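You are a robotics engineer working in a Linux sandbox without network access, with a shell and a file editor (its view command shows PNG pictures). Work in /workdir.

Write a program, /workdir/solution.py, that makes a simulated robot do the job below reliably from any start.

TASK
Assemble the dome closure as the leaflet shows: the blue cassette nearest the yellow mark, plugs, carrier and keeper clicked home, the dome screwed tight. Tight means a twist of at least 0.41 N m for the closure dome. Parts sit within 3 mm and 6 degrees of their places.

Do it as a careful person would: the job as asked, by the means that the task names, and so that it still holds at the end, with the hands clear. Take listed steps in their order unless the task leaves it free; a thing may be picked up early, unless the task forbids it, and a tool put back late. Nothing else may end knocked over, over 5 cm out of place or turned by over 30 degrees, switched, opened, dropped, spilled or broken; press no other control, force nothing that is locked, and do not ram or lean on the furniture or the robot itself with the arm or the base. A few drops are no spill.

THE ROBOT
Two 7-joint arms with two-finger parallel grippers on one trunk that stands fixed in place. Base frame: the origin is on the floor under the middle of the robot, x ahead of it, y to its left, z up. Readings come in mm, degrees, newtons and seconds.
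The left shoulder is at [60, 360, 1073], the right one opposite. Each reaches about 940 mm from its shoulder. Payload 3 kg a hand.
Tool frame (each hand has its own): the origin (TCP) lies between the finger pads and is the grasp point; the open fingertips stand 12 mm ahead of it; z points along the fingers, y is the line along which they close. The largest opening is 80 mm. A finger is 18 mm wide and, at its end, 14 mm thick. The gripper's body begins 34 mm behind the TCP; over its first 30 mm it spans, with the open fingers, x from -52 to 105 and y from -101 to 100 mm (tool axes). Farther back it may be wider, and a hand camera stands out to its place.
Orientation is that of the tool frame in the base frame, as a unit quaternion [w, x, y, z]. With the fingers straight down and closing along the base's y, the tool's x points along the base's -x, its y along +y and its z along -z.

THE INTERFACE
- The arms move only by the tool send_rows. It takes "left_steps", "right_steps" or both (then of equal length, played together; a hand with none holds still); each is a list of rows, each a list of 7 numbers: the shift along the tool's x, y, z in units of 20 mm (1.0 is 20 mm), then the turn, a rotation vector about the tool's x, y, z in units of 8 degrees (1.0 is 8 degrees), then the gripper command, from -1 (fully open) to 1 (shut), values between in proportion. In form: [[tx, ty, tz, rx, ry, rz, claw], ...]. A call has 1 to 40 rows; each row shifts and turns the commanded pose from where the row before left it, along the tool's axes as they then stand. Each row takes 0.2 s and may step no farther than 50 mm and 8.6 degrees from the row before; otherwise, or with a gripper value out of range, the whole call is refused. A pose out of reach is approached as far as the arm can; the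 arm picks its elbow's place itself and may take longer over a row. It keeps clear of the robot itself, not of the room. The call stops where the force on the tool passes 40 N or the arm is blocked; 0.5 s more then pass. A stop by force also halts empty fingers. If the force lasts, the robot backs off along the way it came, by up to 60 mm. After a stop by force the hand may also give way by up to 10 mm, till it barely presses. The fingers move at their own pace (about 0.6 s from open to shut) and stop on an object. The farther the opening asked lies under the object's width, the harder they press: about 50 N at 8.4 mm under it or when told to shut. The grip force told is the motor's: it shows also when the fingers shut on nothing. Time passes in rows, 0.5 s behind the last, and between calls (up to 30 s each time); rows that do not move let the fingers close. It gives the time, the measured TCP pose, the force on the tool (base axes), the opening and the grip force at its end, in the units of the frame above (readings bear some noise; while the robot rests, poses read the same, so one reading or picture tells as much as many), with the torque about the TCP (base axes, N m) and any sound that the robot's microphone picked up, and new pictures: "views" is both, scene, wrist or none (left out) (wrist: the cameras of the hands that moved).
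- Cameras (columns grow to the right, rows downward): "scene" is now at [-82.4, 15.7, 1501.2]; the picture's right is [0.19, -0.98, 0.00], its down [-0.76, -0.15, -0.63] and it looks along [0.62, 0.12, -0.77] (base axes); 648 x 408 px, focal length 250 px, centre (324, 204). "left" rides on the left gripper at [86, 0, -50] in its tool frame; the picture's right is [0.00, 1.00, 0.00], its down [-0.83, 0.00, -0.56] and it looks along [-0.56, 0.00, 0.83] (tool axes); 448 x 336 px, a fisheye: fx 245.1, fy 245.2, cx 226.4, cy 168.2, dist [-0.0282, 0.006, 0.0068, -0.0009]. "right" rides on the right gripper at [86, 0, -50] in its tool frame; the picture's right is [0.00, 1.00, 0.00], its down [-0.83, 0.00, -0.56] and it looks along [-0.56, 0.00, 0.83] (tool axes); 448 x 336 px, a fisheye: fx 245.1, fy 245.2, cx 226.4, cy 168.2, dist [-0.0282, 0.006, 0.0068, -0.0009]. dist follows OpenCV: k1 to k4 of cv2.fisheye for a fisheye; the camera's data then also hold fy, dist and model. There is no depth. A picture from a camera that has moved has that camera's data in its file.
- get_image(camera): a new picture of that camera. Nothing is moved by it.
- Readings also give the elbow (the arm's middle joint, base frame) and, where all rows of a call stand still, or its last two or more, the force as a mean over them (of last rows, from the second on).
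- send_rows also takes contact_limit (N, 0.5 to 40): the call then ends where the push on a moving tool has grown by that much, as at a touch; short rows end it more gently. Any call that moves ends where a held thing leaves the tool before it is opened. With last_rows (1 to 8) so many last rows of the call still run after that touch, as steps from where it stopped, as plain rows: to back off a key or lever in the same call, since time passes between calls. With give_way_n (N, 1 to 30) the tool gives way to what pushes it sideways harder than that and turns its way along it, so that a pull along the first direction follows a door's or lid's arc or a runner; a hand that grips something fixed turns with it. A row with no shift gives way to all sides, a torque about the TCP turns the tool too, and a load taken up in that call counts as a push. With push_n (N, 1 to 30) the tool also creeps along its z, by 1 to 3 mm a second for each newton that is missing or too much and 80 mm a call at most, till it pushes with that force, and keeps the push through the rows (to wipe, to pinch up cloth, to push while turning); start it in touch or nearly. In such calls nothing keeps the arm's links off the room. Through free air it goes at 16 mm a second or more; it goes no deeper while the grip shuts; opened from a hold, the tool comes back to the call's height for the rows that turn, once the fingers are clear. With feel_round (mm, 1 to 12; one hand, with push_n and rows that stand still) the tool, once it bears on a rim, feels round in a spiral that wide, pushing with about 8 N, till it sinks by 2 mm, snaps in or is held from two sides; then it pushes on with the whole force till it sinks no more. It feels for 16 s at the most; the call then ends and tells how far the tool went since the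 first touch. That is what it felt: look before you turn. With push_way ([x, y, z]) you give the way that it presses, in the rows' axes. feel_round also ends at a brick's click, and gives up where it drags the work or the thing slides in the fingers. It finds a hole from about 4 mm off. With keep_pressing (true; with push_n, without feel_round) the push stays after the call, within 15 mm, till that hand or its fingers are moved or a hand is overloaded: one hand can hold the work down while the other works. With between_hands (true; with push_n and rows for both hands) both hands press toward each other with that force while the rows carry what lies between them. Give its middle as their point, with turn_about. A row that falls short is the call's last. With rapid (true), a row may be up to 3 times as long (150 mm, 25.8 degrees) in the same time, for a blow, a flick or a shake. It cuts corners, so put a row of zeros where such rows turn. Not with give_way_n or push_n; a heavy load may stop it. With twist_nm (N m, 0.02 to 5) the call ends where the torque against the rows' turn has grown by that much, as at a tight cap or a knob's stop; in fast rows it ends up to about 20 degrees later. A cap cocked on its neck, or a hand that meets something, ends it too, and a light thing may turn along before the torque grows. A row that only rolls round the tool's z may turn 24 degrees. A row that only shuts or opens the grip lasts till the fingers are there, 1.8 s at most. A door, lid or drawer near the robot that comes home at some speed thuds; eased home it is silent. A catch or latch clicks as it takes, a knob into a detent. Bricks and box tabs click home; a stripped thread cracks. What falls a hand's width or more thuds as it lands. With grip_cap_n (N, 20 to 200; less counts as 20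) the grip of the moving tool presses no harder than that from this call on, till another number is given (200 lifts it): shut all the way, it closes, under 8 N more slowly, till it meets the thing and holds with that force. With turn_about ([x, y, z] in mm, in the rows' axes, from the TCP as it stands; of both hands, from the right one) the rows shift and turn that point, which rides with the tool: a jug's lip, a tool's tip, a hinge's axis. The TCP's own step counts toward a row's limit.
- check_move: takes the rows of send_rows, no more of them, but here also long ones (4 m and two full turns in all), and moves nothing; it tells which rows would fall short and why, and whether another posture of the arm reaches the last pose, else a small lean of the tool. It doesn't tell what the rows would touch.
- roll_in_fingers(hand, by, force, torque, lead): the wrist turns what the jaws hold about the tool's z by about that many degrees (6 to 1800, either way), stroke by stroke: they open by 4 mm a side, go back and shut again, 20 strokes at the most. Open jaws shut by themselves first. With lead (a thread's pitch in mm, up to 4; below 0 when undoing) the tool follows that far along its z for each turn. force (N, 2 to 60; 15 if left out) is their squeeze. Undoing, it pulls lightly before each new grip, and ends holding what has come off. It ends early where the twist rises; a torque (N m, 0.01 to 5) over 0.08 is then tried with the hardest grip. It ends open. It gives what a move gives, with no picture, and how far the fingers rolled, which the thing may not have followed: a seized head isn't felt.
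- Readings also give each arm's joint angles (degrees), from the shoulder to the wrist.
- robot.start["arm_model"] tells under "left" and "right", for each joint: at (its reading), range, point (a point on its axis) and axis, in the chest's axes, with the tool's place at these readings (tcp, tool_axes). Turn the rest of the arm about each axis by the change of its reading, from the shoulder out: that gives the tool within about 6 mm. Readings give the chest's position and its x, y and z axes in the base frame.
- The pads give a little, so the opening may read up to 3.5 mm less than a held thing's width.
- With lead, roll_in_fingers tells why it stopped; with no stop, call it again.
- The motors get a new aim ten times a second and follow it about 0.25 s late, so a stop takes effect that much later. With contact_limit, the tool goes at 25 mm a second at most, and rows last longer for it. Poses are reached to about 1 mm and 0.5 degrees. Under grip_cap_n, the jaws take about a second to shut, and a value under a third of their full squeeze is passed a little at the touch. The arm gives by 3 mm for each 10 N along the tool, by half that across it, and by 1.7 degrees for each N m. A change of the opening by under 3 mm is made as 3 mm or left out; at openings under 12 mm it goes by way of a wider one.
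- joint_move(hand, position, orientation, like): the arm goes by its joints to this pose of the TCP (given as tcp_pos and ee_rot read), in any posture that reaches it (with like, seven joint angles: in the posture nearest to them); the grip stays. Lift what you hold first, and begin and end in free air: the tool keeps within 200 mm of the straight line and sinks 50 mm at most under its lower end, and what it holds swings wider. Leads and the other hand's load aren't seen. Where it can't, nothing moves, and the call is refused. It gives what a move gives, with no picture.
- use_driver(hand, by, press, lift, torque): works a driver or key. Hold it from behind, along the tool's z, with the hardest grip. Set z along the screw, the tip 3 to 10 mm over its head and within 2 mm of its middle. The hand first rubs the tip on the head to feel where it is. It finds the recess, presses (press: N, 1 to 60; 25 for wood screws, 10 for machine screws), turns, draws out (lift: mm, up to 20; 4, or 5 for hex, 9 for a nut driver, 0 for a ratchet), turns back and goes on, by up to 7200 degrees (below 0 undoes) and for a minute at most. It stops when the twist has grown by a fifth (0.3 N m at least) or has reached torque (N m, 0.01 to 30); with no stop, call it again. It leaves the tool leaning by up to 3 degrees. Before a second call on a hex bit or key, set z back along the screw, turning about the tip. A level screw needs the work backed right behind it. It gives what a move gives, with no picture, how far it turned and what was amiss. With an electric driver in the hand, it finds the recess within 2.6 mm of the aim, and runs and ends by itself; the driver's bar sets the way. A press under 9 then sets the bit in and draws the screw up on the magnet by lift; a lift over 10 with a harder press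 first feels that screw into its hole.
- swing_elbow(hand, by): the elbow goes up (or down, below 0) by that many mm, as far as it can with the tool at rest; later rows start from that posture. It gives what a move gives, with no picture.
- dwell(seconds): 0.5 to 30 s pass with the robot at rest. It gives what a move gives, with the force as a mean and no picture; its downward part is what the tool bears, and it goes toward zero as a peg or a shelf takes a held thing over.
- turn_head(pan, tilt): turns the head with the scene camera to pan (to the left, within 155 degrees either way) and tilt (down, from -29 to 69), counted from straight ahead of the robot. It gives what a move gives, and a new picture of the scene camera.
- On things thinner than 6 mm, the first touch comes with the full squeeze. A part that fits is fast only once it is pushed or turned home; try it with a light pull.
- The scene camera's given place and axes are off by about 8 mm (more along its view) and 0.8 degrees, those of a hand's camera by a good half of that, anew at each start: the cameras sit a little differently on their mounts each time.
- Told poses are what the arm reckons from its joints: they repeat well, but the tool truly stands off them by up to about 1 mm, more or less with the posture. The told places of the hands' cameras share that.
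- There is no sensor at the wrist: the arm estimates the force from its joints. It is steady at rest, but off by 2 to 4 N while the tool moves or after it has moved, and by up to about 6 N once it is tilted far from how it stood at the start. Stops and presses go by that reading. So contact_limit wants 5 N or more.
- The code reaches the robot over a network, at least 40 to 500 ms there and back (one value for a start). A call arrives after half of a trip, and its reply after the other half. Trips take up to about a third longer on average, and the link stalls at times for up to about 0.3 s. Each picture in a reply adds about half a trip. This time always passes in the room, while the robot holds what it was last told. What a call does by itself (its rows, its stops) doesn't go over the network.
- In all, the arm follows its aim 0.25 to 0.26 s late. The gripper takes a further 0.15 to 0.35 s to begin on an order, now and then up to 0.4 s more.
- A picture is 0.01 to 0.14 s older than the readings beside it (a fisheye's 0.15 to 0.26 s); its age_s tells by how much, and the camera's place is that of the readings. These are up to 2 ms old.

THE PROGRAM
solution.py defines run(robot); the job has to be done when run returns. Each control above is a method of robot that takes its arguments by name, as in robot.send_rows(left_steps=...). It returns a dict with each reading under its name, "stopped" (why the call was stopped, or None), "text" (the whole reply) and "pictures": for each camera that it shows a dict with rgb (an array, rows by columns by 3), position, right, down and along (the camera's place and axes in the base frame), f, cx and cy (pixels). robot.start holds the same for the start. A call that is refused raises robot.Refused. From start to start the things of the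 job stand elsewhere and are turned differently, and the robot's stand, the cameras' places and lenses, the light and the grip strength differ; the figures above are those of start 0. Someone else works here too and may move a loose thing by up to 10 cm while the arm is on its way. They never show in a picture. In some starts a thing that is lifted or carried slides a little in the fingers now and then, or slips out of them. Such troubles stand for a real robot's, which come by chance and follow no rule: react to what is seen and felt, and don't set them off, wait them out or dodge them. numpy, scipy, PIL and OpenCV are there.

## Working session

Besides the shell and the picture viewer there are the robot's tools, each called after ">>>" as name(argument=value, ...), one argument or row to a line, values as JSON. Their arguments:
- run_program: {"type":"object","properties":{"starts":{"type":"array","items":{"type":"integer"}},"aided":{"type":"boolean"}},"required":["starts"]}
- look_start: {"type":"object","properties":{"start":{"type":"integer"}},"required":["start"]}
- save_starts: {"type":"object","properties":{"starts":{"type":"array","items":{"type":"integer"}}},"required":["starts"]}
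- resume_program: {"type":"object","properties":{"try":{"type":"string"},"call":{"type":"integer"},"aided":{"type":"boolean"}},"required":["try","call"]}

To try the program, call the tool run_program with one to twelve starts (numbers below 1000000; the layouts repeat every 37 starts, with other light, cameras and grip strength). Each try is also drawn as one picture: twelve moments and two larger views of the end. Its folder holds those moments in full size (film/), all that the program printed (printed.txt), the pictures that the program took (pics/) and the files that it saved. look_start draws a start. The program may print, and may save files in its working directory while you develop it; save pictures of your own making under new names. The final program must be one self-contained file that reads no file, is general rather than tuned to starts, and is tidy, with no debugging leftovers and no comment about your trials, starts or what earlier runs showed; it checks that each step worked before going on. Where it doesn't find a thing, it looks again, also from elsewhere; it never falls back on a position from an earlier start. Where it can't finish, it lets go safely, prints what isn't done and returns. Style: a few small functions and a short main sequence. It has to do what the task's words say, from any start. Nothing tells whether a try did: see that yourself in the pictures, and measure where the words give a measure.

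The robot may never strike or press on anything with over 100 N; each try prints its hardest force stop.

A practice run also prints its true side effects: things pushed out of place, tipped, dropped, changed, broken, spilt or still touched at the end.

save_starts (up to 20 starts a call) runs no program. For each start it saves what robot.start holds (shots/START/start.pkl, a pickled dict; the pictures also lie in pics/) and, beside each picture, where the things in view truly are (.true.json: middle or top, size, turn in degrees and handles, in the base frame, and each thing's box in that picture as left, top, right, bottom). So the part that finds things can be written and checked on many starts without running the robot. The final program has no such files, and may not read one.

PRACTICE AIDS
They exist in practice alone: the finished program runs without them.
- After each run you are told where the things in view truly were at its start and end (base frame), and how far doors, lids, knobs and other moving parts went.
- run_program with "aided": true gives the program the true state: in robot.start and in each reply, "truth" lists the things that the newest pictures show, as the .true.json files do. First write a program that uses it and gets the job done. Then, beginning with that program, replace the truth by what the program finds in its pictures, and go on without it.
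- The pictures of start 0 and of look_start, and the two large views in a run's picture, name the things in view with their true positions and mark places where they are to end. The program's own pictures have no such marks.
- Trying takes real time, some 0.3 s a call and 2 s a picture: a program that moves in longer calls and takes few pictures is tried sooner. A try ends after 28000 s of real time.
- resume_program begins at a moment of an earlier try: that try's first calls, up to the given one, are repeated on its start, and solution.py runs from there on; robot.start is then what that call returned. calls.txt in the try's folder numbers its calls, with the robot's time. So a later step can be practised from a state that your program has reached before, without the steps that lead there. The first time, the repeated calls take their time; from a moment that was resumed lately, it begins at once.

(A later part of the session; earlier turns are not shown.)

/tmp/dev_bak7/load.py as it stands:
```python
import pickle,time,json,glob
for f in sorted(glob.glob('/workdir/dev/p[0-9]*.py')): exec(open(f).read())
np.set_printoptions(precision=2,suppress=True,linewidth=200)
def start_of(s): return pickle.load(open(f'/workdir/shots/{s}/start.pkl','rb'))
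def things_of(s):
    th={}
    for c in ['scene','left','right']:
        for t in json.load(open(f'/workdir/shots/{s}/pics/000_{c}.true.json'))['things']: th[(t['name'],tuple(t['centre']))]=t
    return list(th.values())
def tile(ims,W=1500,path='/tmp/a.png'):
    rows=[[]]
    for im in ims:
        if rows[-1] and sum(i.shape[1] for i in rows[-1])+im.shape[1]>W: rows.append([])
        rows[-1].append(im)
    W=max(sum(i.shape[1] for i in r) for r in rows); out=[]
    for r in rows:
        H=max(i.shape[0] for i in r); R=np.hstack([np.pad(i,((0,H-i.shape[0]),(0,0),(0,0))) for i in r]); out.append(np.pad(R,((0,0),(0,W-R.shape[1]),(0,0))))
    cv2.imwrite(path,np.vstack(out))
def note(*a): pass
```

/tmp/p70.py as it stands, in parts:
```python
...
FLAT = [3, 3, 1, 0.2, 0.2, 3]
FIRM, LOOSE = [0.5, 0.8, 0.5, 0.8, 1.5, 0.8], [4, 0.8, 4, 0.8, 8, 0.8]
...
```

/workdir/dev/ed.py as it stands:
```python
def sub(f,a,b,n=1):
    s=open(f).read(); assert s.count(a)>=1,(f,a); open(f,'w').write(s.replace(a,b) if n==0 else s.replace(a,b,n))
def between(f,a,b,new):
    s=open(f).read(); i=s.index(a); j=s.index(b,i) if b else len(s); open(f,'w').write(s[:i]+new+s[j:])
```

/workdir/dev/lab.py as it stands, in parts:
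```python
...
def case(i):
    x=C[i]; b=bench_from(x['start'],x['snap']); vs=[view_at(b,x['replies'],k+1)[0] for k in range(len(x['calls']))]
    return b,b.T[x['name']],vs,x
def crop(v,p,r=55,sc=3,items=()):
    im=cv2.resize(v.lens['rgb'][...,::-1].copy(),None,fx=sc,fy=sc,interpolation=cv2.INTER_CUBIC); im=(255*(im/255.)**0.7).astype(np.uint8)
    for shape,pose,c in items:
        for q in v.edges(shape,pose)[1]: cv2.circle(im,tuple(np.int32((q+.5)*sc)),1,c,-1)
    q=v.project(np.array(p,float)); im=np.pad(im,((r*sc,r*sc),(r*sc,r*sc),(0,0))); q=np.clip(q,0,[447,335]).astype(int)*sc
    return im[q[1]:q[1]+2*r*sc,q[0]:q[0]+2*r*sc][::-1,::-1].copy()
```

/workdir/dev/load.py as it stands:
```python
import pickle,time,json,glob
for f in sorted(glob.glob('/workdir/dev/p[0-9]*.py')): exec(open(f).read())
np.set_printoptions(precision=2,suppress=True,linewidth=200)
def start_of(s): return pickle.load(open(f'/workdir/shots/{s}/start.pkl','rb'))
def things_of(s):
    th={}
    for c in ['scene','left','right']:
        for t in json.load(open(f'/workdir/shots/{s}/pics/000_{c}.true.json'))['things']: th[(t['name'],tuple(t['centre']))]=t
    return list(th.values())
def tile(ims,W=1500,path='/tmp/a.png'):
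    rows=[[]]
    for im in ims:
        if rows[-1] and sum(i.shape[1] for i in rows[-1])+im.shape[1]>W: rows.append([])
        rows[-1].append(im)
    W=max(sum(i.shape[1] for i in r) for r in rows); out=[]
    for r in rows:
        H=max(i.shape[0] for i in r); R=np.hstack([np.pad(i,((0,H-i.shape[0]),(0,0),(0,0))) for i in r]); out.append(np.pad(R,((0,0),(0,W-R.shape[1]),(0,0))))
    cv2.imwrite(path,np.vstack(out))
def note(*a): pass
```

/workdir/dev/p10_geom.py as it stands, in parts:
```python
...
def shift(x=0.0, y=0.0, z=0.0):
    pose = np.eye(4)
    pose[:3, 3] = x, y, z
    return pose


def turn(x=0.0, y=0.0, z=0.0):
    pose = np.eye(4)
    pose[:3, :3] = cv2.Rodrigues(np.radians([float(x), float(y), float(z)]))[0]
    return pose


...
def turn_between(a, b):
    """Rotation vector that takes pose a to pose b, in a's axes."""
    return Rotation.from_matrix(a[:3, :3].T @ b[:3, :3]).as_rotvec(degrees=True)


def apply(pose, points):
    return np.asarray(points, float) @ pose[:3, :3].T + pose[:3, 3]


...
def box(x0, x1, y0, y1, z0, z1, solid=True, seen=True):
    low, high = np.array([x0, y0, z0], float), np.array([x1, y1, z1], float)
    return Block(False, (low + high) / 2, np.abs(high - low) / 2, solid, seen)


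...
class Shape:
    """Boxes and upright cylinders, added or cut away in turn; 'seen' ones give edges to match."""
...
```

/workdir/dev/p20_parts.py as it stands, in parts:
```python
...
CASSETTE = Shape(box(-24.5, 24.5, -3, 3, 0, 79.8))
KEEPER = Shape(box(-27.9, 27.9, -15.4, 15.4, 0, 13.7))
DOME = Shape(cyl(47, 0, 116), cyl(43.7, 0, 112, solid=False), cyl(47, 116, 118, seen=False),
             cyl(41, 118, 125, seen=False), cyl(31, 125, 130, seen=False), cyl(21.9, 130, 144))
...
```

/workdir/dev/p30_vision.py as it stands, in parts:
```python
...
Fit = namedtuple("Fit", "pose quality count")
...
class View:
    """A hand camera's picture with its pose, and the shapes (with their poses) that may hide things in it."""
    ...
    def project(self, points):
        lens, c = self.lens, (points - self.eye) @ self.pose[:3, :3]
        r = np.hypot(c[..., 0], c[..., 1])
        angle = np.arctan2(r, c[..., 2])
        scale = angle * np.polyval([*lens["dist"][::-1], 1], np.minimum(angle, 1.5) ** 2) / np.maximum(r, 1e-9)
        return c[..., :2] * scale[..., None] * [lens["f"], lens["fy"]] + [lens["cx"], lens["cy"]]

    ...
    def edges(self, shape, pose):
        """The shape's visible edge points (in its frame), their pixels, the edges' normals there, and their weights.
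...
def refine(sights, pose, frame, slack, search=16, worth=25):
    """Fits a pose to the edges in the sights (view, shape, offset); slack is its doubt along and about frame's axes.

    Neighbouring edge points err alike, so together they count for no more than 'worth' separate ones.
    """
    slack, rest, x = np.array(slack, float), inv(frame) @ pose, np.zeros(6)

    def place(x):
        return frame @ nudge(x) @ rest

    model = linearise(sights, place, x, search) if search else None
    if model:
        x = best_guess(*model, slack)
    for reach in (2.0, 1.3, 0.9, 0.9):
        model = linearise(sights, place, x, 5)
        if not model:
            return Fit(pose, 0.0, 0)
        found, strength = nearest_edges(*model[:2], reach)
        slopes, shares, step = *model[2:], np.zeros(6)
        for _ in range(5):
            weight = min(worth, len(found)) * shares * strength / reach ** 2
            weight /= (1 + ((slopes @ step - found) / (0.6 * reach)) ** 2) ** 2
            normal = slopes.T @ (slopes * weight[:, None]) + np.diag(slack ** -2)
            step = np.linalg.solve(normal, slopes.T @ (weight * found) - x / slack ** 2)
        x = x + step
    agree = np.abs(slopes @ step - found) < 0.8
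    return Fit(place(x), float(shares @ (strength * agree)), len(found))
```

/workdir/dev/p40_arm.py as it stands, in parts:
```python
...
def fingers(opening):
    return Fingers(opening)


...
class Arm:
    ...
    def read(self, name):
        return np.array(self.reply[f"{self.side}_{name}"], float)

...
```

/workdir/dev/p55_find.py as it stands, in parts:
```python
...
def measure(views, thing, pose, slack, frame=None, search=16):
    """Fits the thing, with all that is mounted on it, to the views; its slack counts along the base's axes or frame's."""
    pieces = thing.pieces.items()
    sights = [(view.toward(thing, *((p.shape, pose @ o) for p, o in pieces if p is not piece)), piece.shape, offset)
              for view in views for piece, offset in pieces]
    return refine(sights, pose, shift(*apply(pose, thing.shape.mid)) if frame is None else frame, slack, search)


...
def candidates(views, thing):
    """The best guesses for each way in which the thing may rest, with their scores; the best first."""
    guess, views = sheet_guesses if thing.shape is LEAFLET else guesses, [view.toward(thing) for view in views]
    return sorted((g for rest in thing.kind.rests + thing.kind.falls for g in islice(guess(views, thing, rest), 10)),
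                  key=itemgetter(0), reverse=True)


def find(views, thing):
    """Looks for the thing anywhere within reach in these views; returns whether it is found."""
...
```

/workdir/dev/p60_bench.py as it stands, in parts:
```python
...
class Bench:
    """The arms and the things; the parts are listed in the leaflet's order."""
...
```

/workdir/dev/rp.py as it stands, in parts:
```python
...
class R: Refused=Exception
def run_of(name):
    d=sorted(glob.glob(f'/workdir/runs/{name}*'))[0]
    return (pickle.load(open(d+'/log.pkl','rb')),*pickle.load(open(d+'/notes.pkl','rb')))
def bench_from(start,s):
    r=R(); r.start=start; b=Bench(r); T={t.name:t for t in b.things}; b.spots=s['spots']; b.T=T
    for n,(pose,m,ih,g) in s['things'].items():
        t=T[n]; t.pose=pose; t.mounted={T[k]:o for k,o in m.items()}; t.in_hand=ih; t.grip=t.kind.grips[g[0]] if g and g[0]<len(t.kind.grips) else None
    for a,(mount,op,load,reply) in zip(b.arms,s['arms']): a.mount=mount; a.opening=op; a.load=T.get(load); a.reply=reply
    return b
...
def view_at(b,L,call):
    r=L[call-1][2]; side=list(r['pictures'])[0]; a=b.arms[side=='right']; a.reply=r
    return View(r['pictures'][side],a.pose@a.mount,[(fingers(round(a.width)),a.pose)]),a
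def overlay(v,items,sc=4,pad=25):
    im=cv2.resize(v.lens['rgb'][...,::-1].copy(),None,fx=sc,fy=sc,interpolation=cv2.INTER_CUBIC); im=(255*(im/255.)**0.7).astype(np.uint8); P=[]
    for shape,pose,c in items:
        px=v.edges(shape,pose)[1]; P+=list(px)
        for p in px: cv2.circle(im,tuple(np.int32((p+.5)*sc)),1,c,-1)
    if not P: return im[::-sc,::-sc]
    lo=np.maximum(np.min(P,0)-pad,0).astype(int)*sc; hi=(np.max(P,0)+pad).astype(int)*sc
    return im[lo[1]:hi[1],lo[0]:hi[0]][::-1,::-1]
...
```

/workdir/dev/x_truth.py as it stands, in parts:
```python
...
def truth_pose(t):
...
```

View /tmp/a.png

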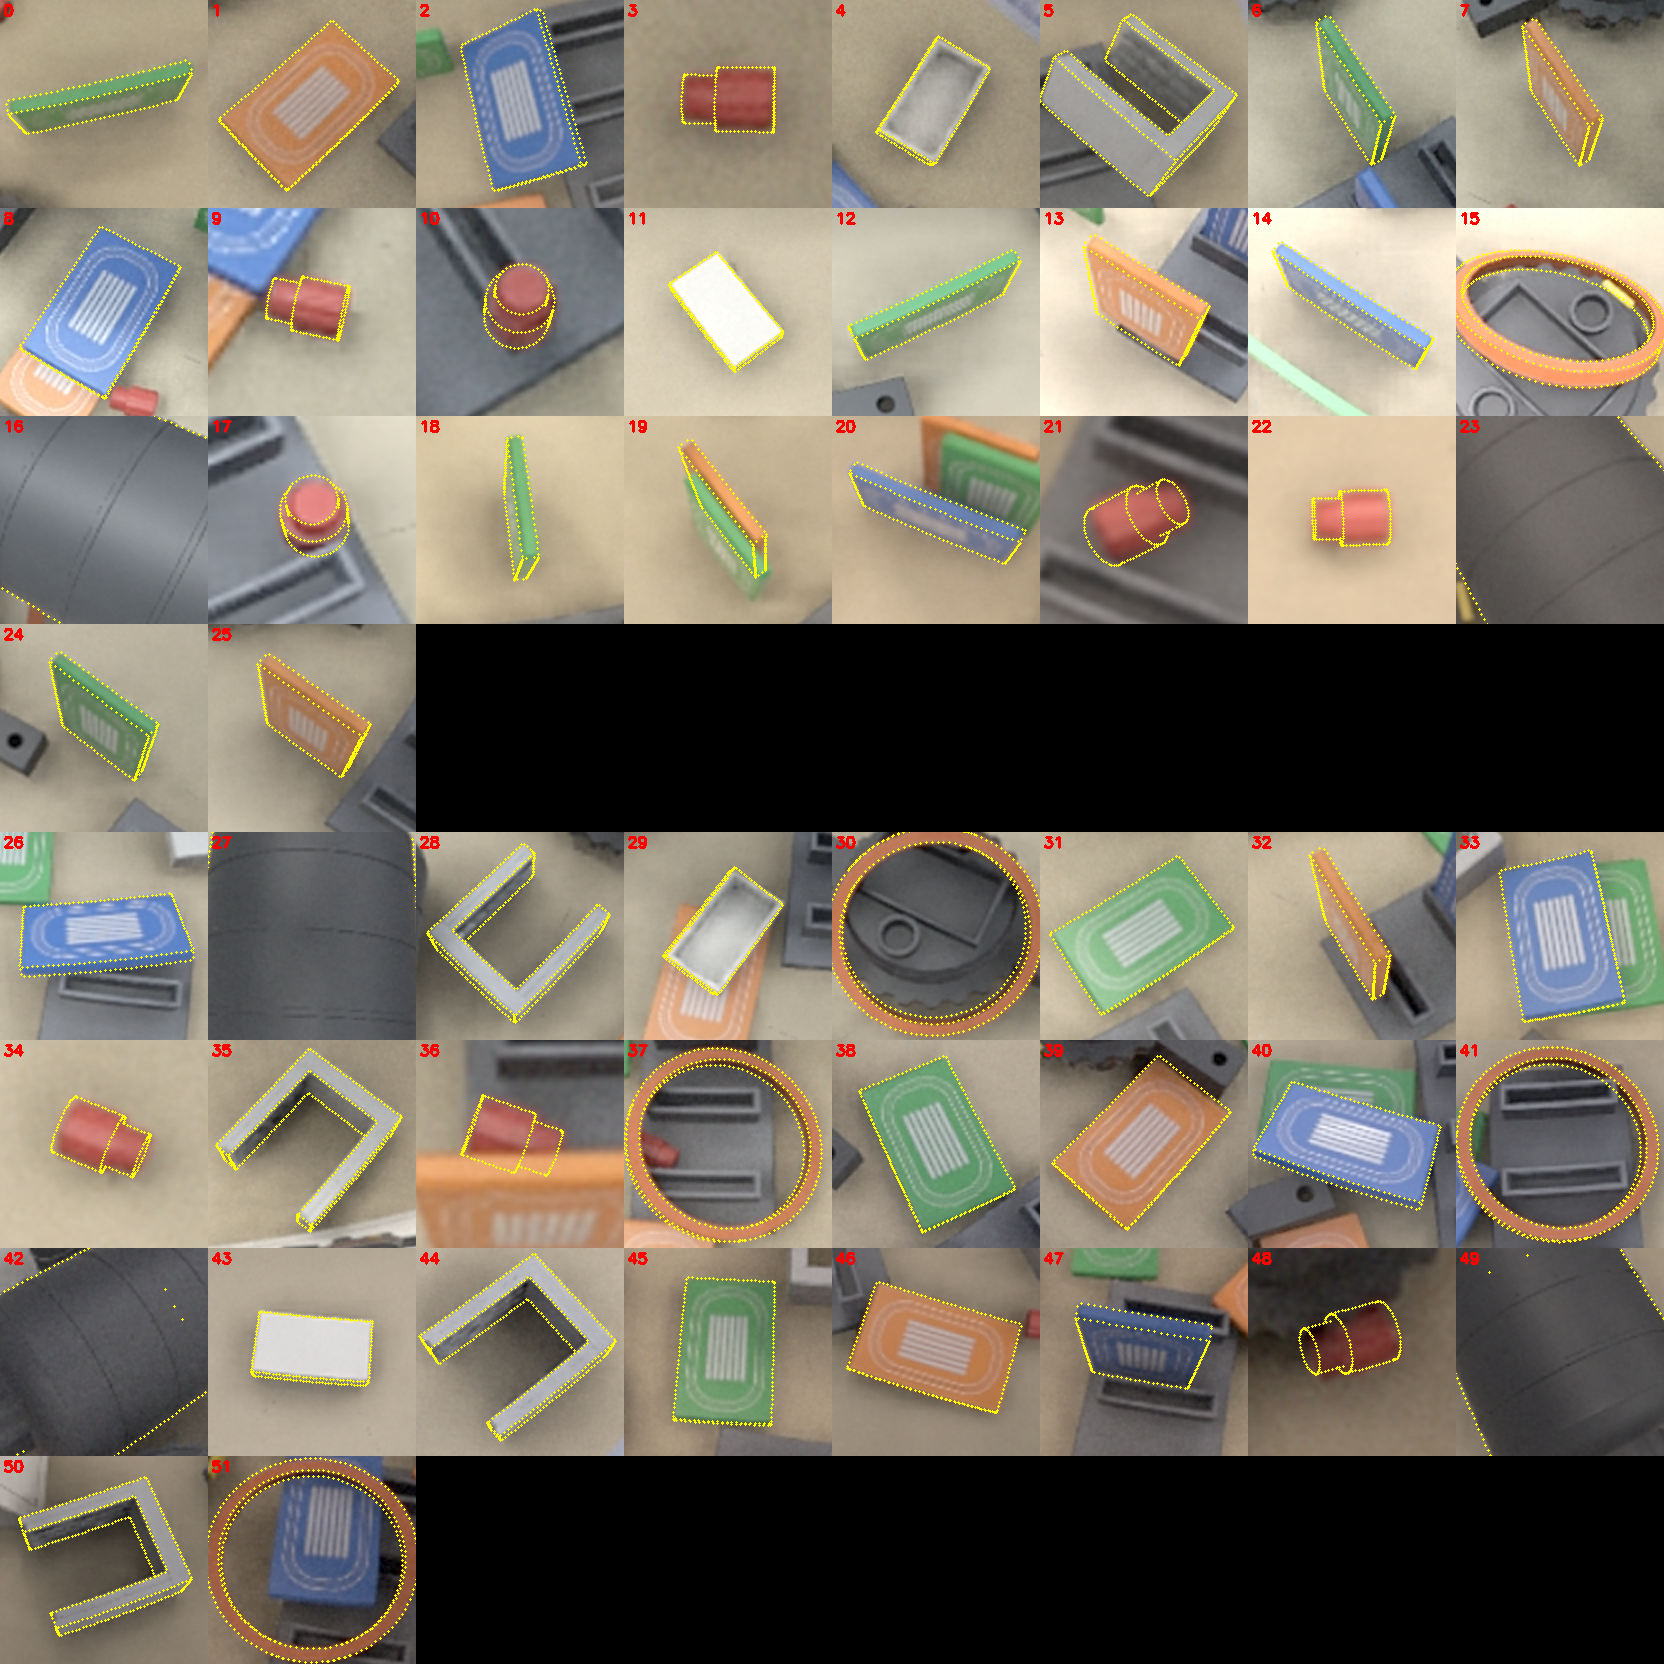

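```bash
cd /workdir/dev; export OMP_NUM_THREADS=1 OPENBLAS_NUM_THREADS=1; python - <<'E'
from ed import *
sub('p20_parts.py','KEEPER = Shape(box(-27.9, 27.9, -15.4, 15.4, 0, 13.7))','KEEPER = Shape(box(-27.9, 27.9, -15.4, 15.4, 0, 13.7), box(-25.4, 25.4, -12.9, 12.9, 0, 10, solid=False))')
E
cat > y7.py <<'E'
exec(open('/workdir/dev/lab.py').read())
ims=[]
for i in (4,29,11,43):
    b,t,vs,x=case(i); c=np.array(x['truth']['centre']); vs=vs[-3:]
    for tilt in (0,180):
        best=None
        for yaw in (x['truth']['yaw'],-x['truth']['yaw']):
            p=shift(*c)@turn(z=yaw)@turn(x=tilt)@shift(z=-7); f=measure(vs,t,p,[2,2,1,.5,.5,3]); best=f if not best or f.quality>best.quality else best
        f=best; print(i,x['truth']['tilt'],tilt,f"q{f.quality:.2f} n{f.count} m{f.quality+.15*np.log(f.count):.2f}")
        if tilt: ims+=[crop(v,c,r=35,sc=5,items=[(t.shape,f.pose,(0,255,255))]) for v in vs]
tile(ims,1400)
E
python y7.py &
cat > y8.py <<'E'
exec(open('/workdir/dev/rp.py').read())
S=pickle.load(open('/workdir/dev/surveys.pkl','rb')); ims=[]
for k in ('034_start52','034_start56','037_start56'):
    d=S[k]; r=R(); r.start=d['start']; b=Bench(r)
    views=[View(l,p,[(fingers(round(w)),tp)]) for l,p,w,tp in d['views']]
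    T=[truth_pose(t)[1] for t in d['truth'] if 'dome' in t['name']][0]; c=apply(T,DOME.mid)
    for th in (b.leaflet,b.base): find(views,th)
    print(k,c,[(round(s,2),(apply(p,DOME.mid)-c).round(0)) for s,p in candidates(views,b.dome)[:5]], measure(views,b.dome,T,FLAT)[1:])
    for v in views:
        im=cv2.resize(v.lens['rgb'][...,::-1].copy(),None,fx=.8,fy=.8); cv2.circle(im,tuple(np.int32(v.project(c)*.8)),4,(0,0,255),-1); ims.append(im)
tile(ims,1500,'/tmp/b.png')
E
python y8.py; wait
```

```text
4 180 0 q0.64 n507 m1.57
4 180 180 q0.71 n789 m1.71
29 180 0 q0.73 n533 m1.67
29 180 180 q0.70 n815 m1.71
11 0 0 q0.63 n558 m1.58
11 0 180 q0.41 n840 m1.42
43 0 0 q0.76 n509 m1.69
43 0 180 q0.54 n791 m1.55
034_start52 [923. -81. 787.] [(np.float32(1.01), array([-5., -9.,  0.])), (np.float32(0.97), array([ 20., -14.,   0.])), (np.float32(0.9), array([-9., -7.,  0.])), (np.float32(0.87), array([ 17., -12.,   0.])), (np.float32(0.86), array([-9.,  9.,  0.]))] (0.6276277712112696, 734)
034_start56 [ 582. -531.  787.] [(np.float32(1.0), array([-7., 10.,  0.])), (np.float32(0.96), array([18., -1.,  0.])), (np.float32(0.77), array([-26.,  41.,  25.])), (np.float32(0.77), array([-26.,  41.,  25.])), (np.float32(0.73), array([-107.,  294.,   25.]))] (0.6679153972461865, 306)
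037_start56 [ 582. -531.  787.] [(np.float32(0.99), array([-7., 10.,  0.])), (np.float32(0.96), array([19., -5.,  0.])), (np.float32(0.77), array([-25.,  36.,  25.])), (np.float32(0.77), array([-25.,  36.,  25.])), (np.float32(0.73), array([-107.,  295.,   25.]))] (0.6747827520616805, 304)
```

View /tmp/a.png

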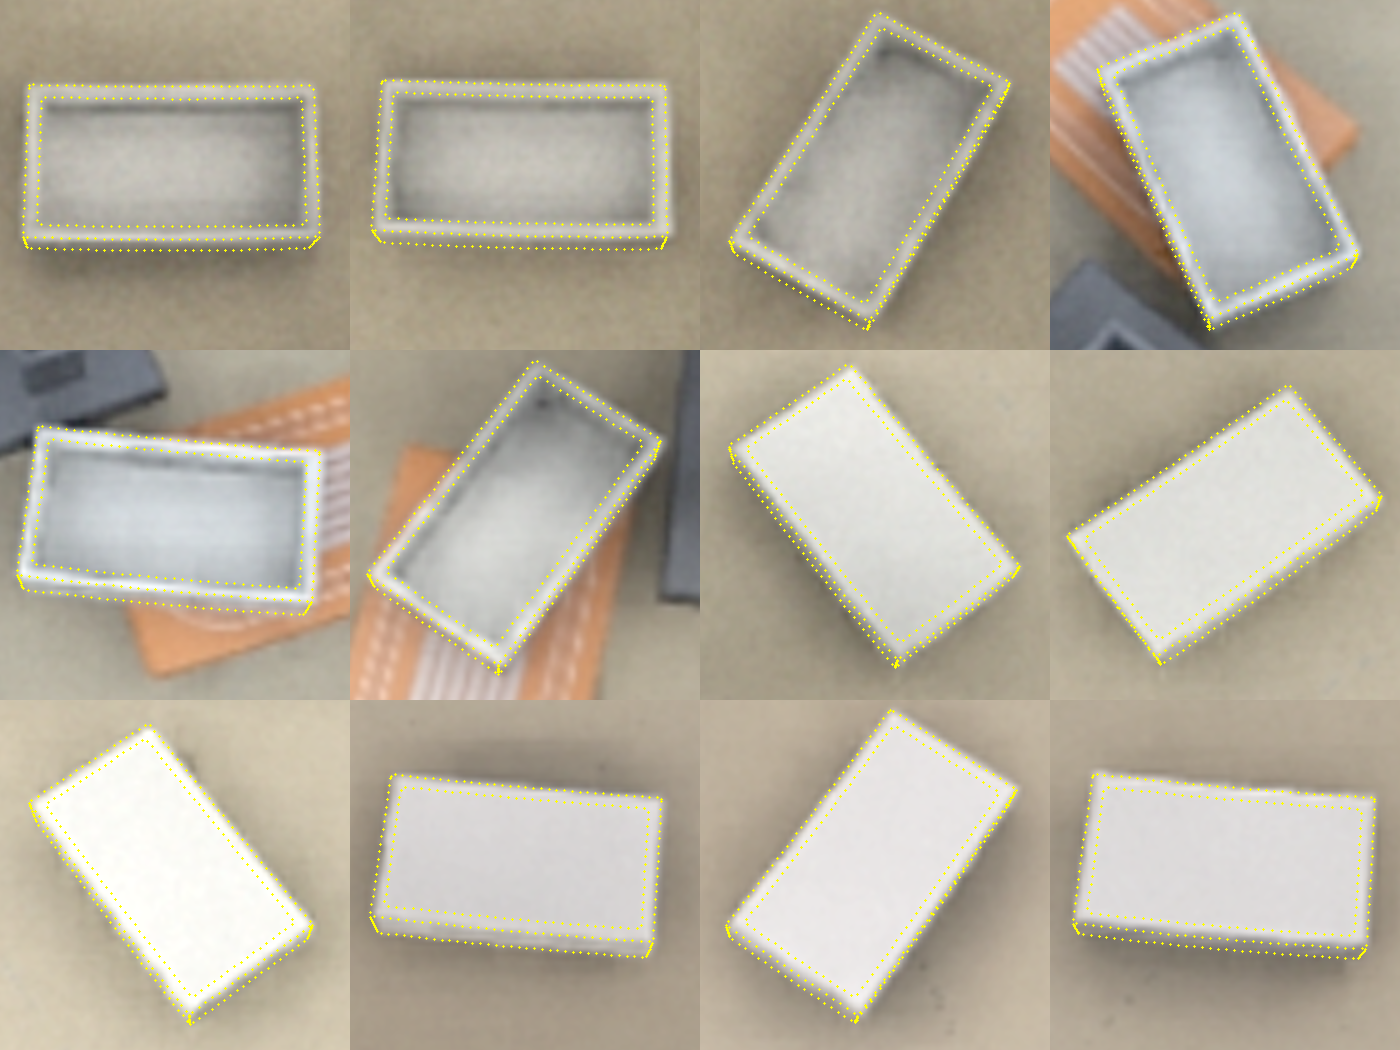

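View /tmp/b.png

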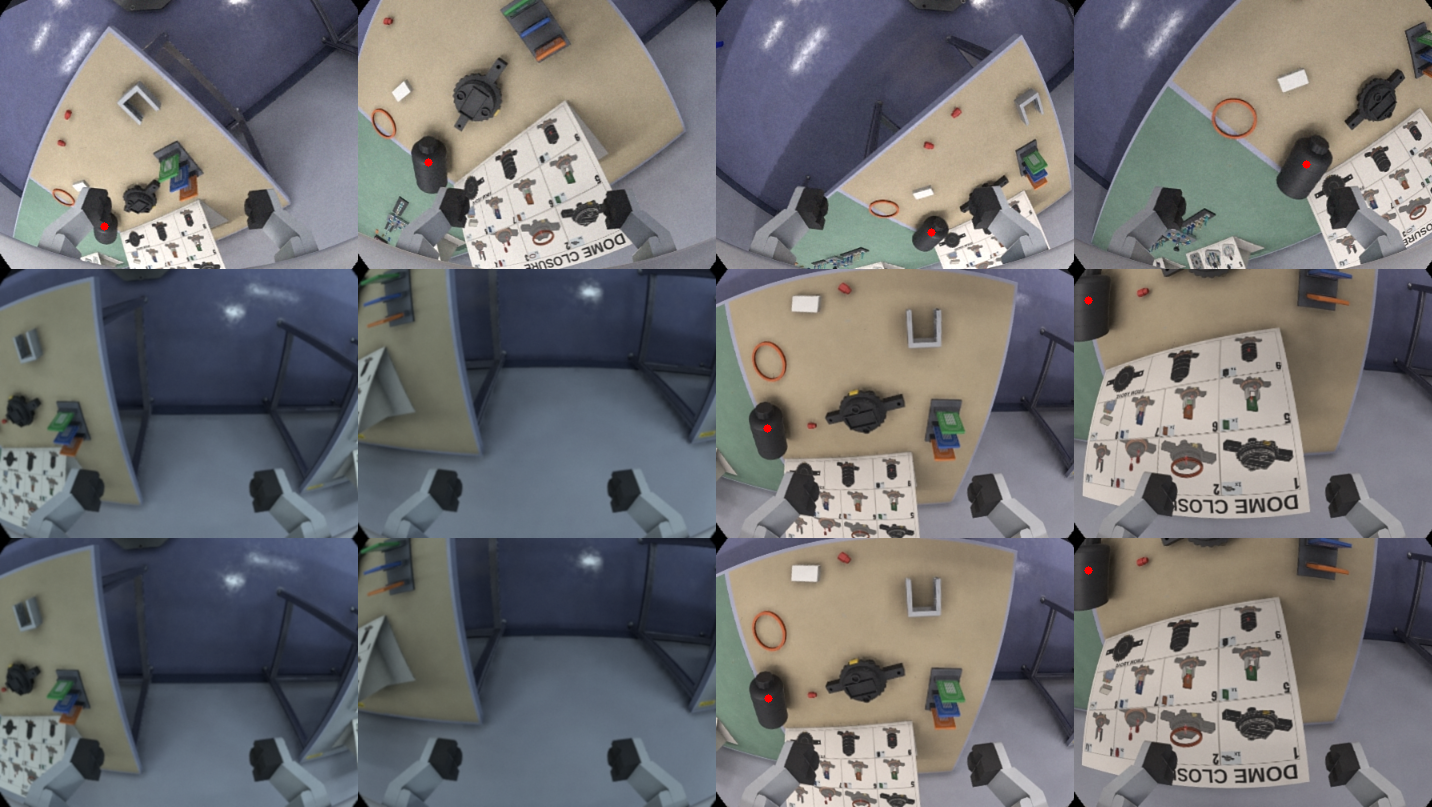

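```bash
cd /workdir/dev; export OMP_NUM_THREADS=1 OPENBLAS_NUM_THREADS=1; cat > y8.py <<'E'
exec(open('/workdir/dev/rp.py').read())
S=pickle.load(open('/workdir/dev/surveys.pkl','rb')); ims=[]
for k in ('034_start52','034_start56'):
    d=S[k]; r=R(); r.start=d['start']; b=Bench(r)
    views=[View(l,p,[(fingers(round(w)),tp)]) for l,p,w,tp in d['views']]
    T=[truth_pose(t)[1] for t in d['truth'] if 'dome' in t['name']][0]; c=apply(T,DOME.mid)
    for th in (b.leaflet,b.base): find(views,th)
    ang=lambda p: np.degrees(np.arccos(np.clip(p[:3,2]@T[:3,2],-1,1)))
    for s,p in candidates(views,b.dome)[:6]:
        o=f"{s:.2f} {(apply(p,DOME.mid)-c).round(0)} {ang(p):.0f}deg"
        for _ in range(3):
            f=measure(views,b.dome,p,[6.6,6.6,.5,.3,.3,5]); p=f.pose; o+=f" -> q{f.quality:.2f} {(apply(p,DOME.mid)-c).round(0)} {ang(p):.0f}"
        print(o)
E
python y8.py
```

```text
1.01 [-5. -9.  0.] 5deg -> q0.40 [-2. -7.  0.] 5 -> q0.57 [ 1. -3.  0.] 1 -> q0.63 [ 1. -2. -0.] 0
0.97 [ 20. -14.   0.] 175deg -> q0.30 [ 23. -11.   0.] 177 -> q0.41 [ 25. -10.   0.] 179 -> q0.43 [ 26. -10.  -0.] 180
0.90 [-9. -7.  0.] 5deg -> q0.34 [-4. -7.  0.] 4 -> q0.55 [ 0. -3.  0.] 1 -> q0.62 [ 1. -2.  0.] 0
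0.87 [ 17. -12.   0.] 175deg -> q0.24 [ 19. -10.   0.] 176 -> q0.30 [22. -9.  0.] 179 -> q0.37 [ 24. -10.   0.] 180
0.86 [-9.  9.  0.] 7deg -> q0.26 [-10.   7.  -0.] 6 -> q0.25 [-11.   6.  -0.] 5 -> q0.29 [-11.   4.  -0.] 4
0.71 [-14.  -9.  25.] 90deg -> q0.12 [-14.  -7.  25.] 90 -> q0.11 [-14.  -5.  25.] 90 -> q0.12 [-14.  -3.  25.] 90
1.00 [-7. 10.  0.] 9deg -> q0.34 [-3.  9.  0.] 8 -> q0.44 [-2.  7.  0.] 6 -> q0.56 [-1.  3.  0.] 4
0.96 [18. -1.  0.] 171deg -> q0.22 [17. -1. -0.] 171 -> q0.22 [16. -1. -0.] 171 -> q0.21 [16. -1. -0.] 170
0.77 [-26.  41.  25.] 90deg -> q0.14 [-24.  40.  25.] 90 -> q0.13 [-24.  40.  25.] 90 -> q0.13 [-24.  39.  25.] 90
0.77 [-26.  41.  25.] 90deg -> q0.13 [-24.  40.  25.] 90 -> q0.13 [-24.  39.  25.] 90 -> q0.14 [-24.  39.  25.] 90
0.73 [-107.  294.   25.] 90deg -> q0.06 [-108.  292.   25.] 90 -> q0.05 [-108.  291.   25.] 90 -> q0.07 [-108.  288.   25.] 90
0.73 [-107.  294.   25.] 90deg -> q0.06 [-108.  292.   25.] 90 -> q0.06 [-109.  291.   25.] 90 -> q0.06 [-111.  288.   25.] 90
```

```bash
cd /workdir/dev; export OMP_NUM_THREADS=1 OPENBLAS_NUM_THREADS=1; cat > y8.py <<'E'
exec(open('/workdir/dev/rp.py').read())
S=pickle.load(open('/workdir/dev/surveys.pkl','rb')); ims=[]
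_bg=best_guess
def best_guess(offsets, contrast, slopes, shares, slack):
    x=_bg(offsets, contrast, slopes, shares, slack)
    peaks = cv2.dilate(contrast, np.ones((1, 5))) <= contrast
    score = cv2.GaussianBlur((peaks * contrast / (contrast + 15)).astype(np.float32), (11, 1), 2.2) * 5.5
    def tot(t):
        column = np.clip(np.rint((t @ slopes.T - offsets[0]) * 2).astype(int), 0, len(offsets) - 1)
        return (score[np.arange(len(score)), column] @ shares).round(3)
    print('  guess',x,tot(x),'zero',tot(x*0),'truth',WANT,tot(WANT), 'slopes',np.abs(slopes).mean(0)); return x
for k in ('034_start52','034_start56'):
    d=S[k]; r=R(); r.start=d['start']; b=Bench(r); WANT=np.zeros(6)
    views=[View(l,p,[(fingers(round(w)),tp)]) for l,p,w,tp in d['views']]
    T=[truth_pose(t)[1] for t in d['truth'] if 'dome' in t['name']][0]; T=measure(views,b.dome,T,FLAT).pose; c=apply(T,DOME.mid)
    for s,p in candidates(views,b.dome)[:1]:
        WANT=np.r_[c-apply(p,DOME.mid),0,0,np.degrees(np.cross(p[:3,2],T[:3,2])[2])]
        f=measure(views,b.dome,p,[6.6,6.6,.5,.3,.3,5]); print(f.quality,apply(f.pose,DOME.mid)-c)
        ims+=[overlay(v,[(DOME,p,(0,0,255)),(DOME,f.pose,(0,255,255)),(DOME,T,(0,255,0))]) for v in views if len(v.edges(DOME,T)[0])]
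tile(ims)
E
python y8.py
```

```text
  guess [ 2.99 -1.22 -1.41  0.02  0.07  0.03] 0.654 zero 0.572 truth [0. 0. 0. 0. 0. 0.] 0.572 slopes [0.15 0.29 0.22 0.05 0.18 0.23]
  guess [ 7.36  7.34 -0.3   0.19 -0.03 -4.93] 0.571 zero 0.333 truth [ 6.32  7.25 -0.08  0.    0.   -5.6 ] 0.548 slopes [0.14 0.29 0.22 0.04 0.18 0.23]
0.40024616162472154 [-3.13 -4.91  0.09]
  guess [-0.17 -0.94 -0.2  -0.03  0.07 -0.21] 0.599 zero 0.57 truth [0. 0. 0. 0. 0. 0.] 0.57 slopes [0.22 0.26 0.25 0.05 0.2  0.23]
  guess [  6.12 -10.02  -0.05   0.29   0.21   6.78] 0.535 zero 0.232 truth [ 6.82 -9.97 -0.18  0.    0.    8.12] 0.509 slopes [0.25 0.27 0.24 0.08 0.18 0.24]
0.3439153939264385 [-2.29  9.6   0.21]
```

View /tmp/a.png

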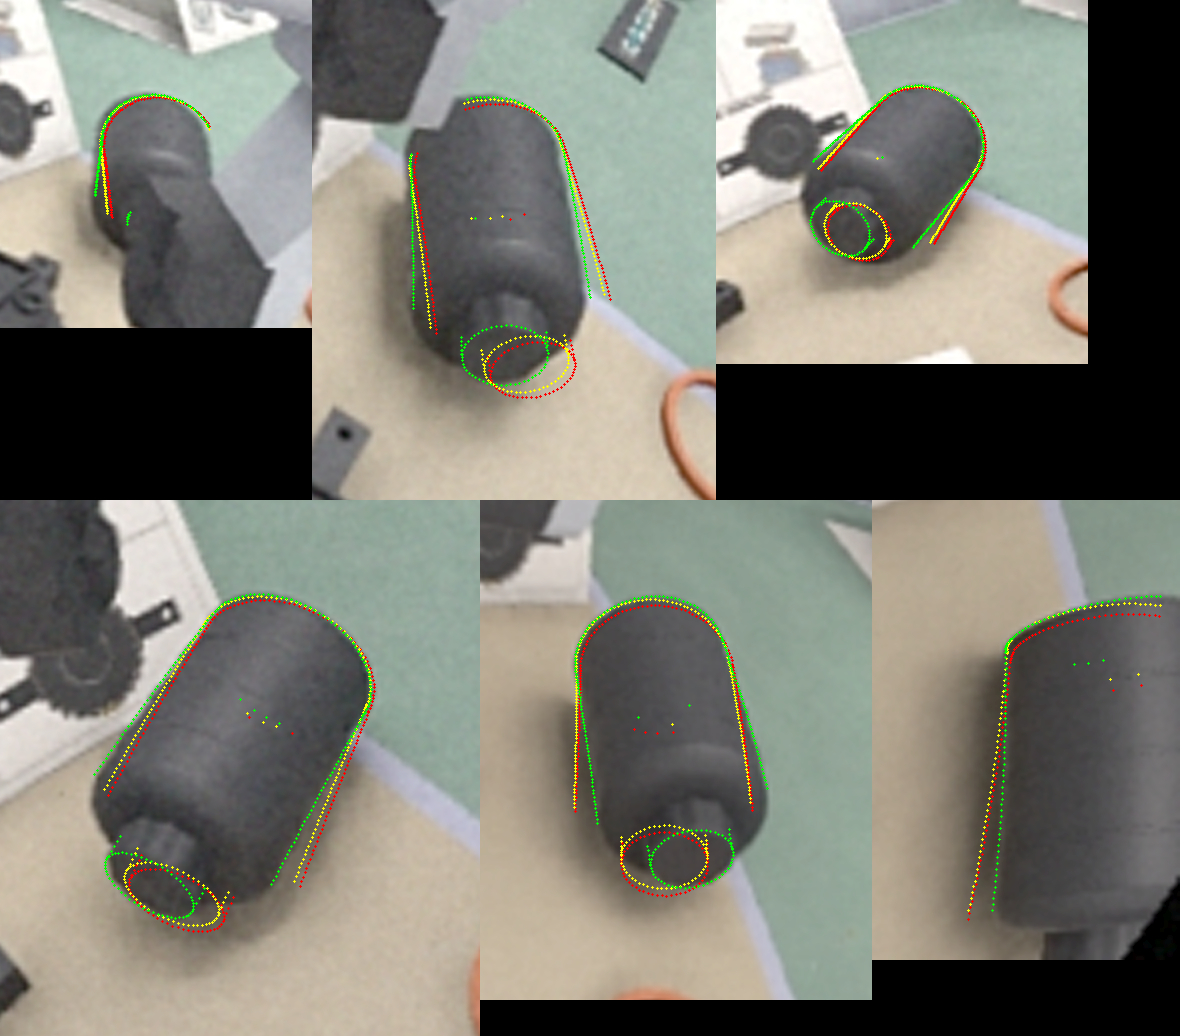

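```bash
cd /workdir/dev; export OMP_NUM_THREADS=1 OPENBLAS_NUM_THREADS=1; python - <<'E'
from ed import *
sub('p30_vision.py','''            weight = min(worth, len(found)) * shares * strength / reach ** 2
            weight /= (1 + ((slopes @ step - found) / (0.6 * reach)) ** 2) ** 2
''','''            doubt = (1 + ((slopes @ step - found) / (0.6 * reach)) ** 2) ** 2
            weight = 1.2 * min(worth, len(found)) * shares * strength / doubt
''')
E
python y8.py | grep -v guess
cat > y9.py <<'E'
# replay logged tracked/held fits with the current code and compare
exec(open('/workdir/dev/rp.py').read())
D=[]
for name in sys.argv[1:]:
    L,start,N=run_of(name)
    for rec,s in N:
        if isinstance(rec,str) or rec[1] not in('tracked','held'): continue
        b=bench_from(start,s); t=b.T[rec[0]]; c=max(i+1 for i in range(s['n']) if L[i][2].get('pictures')); v,a=view_at(b,L,c)
        f=measure([v],t,rec[3],FLAT) if rec[1]=='tracked' else measure([v],t,rec[3],FIRM,a.pose)
        o=Fit(*rec[2]); d=np.linalg.norm(apply(f.pose,t.shape.mid)-apply(o.pose,t.shape.mid)); ang=np.linalg.norm(turn_between(o.pose,f.pose))
        e=[np.linalg.norm((apply(p.pose,t.shape.mid)-rec[4][0]['centre'])[:2]) for p in (o,f)] if rec[4] else [0,0]
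        D.append((d,ang,f.quality-o.quality,*e))
        if d>0.8 or ang>2: print(name,s['n'],rec[0],rec[1],f"d{d:.1f} a{ang:.1f} q{o.quality:.2f}->{f.quality:.2f} n{f.count} err {e[0]:.1f}->{e[1]:.1f}")
print(len(D),np.mean(D,0).round(3))
E
(python y9.py 038_start104 038_start105 038_start109 038_start79 038_start82 > /tmp/a.txt & python y9.py 038_start85 038_start87 038_start88 038_start93 038_start96 >/tmp/b.txt; wait); cat /tmp/a.txt /tmp/b.txt
```

```text
0.4998250268949539 [-1.3  -2.18  0.1 ]
0.43319825137955537 [-1.92  7.71  0.23]
038_start105 502 keeper held d0.7 a2.5 q0.29->0.46 n112 err 1.0->0.8
038_start82 192 base tracked d1.6 a1.1 q0.17->0.22 n499 err 7.9->6.4
370 [0.03 0.03 0.   1.06 1.06]
038_start85 279 second plug held d0.9 a0.3 q0.27->0.48 n120 err 0.1->0.9
038_start85 633 dome held d2.4 a1.4 q0.04->0.09 n114 err 1.3->2.9
038_start93 143 first plug tracked d1.2 a0.1 q0.02->0.05 n144 err 62.8->61.6
038_start96 513 keeper held d1.2 a0.8 q0.24->0.44 n111 err 0.5->1.5
379 [0.03 0.03 0.   0.84 0.85]
```

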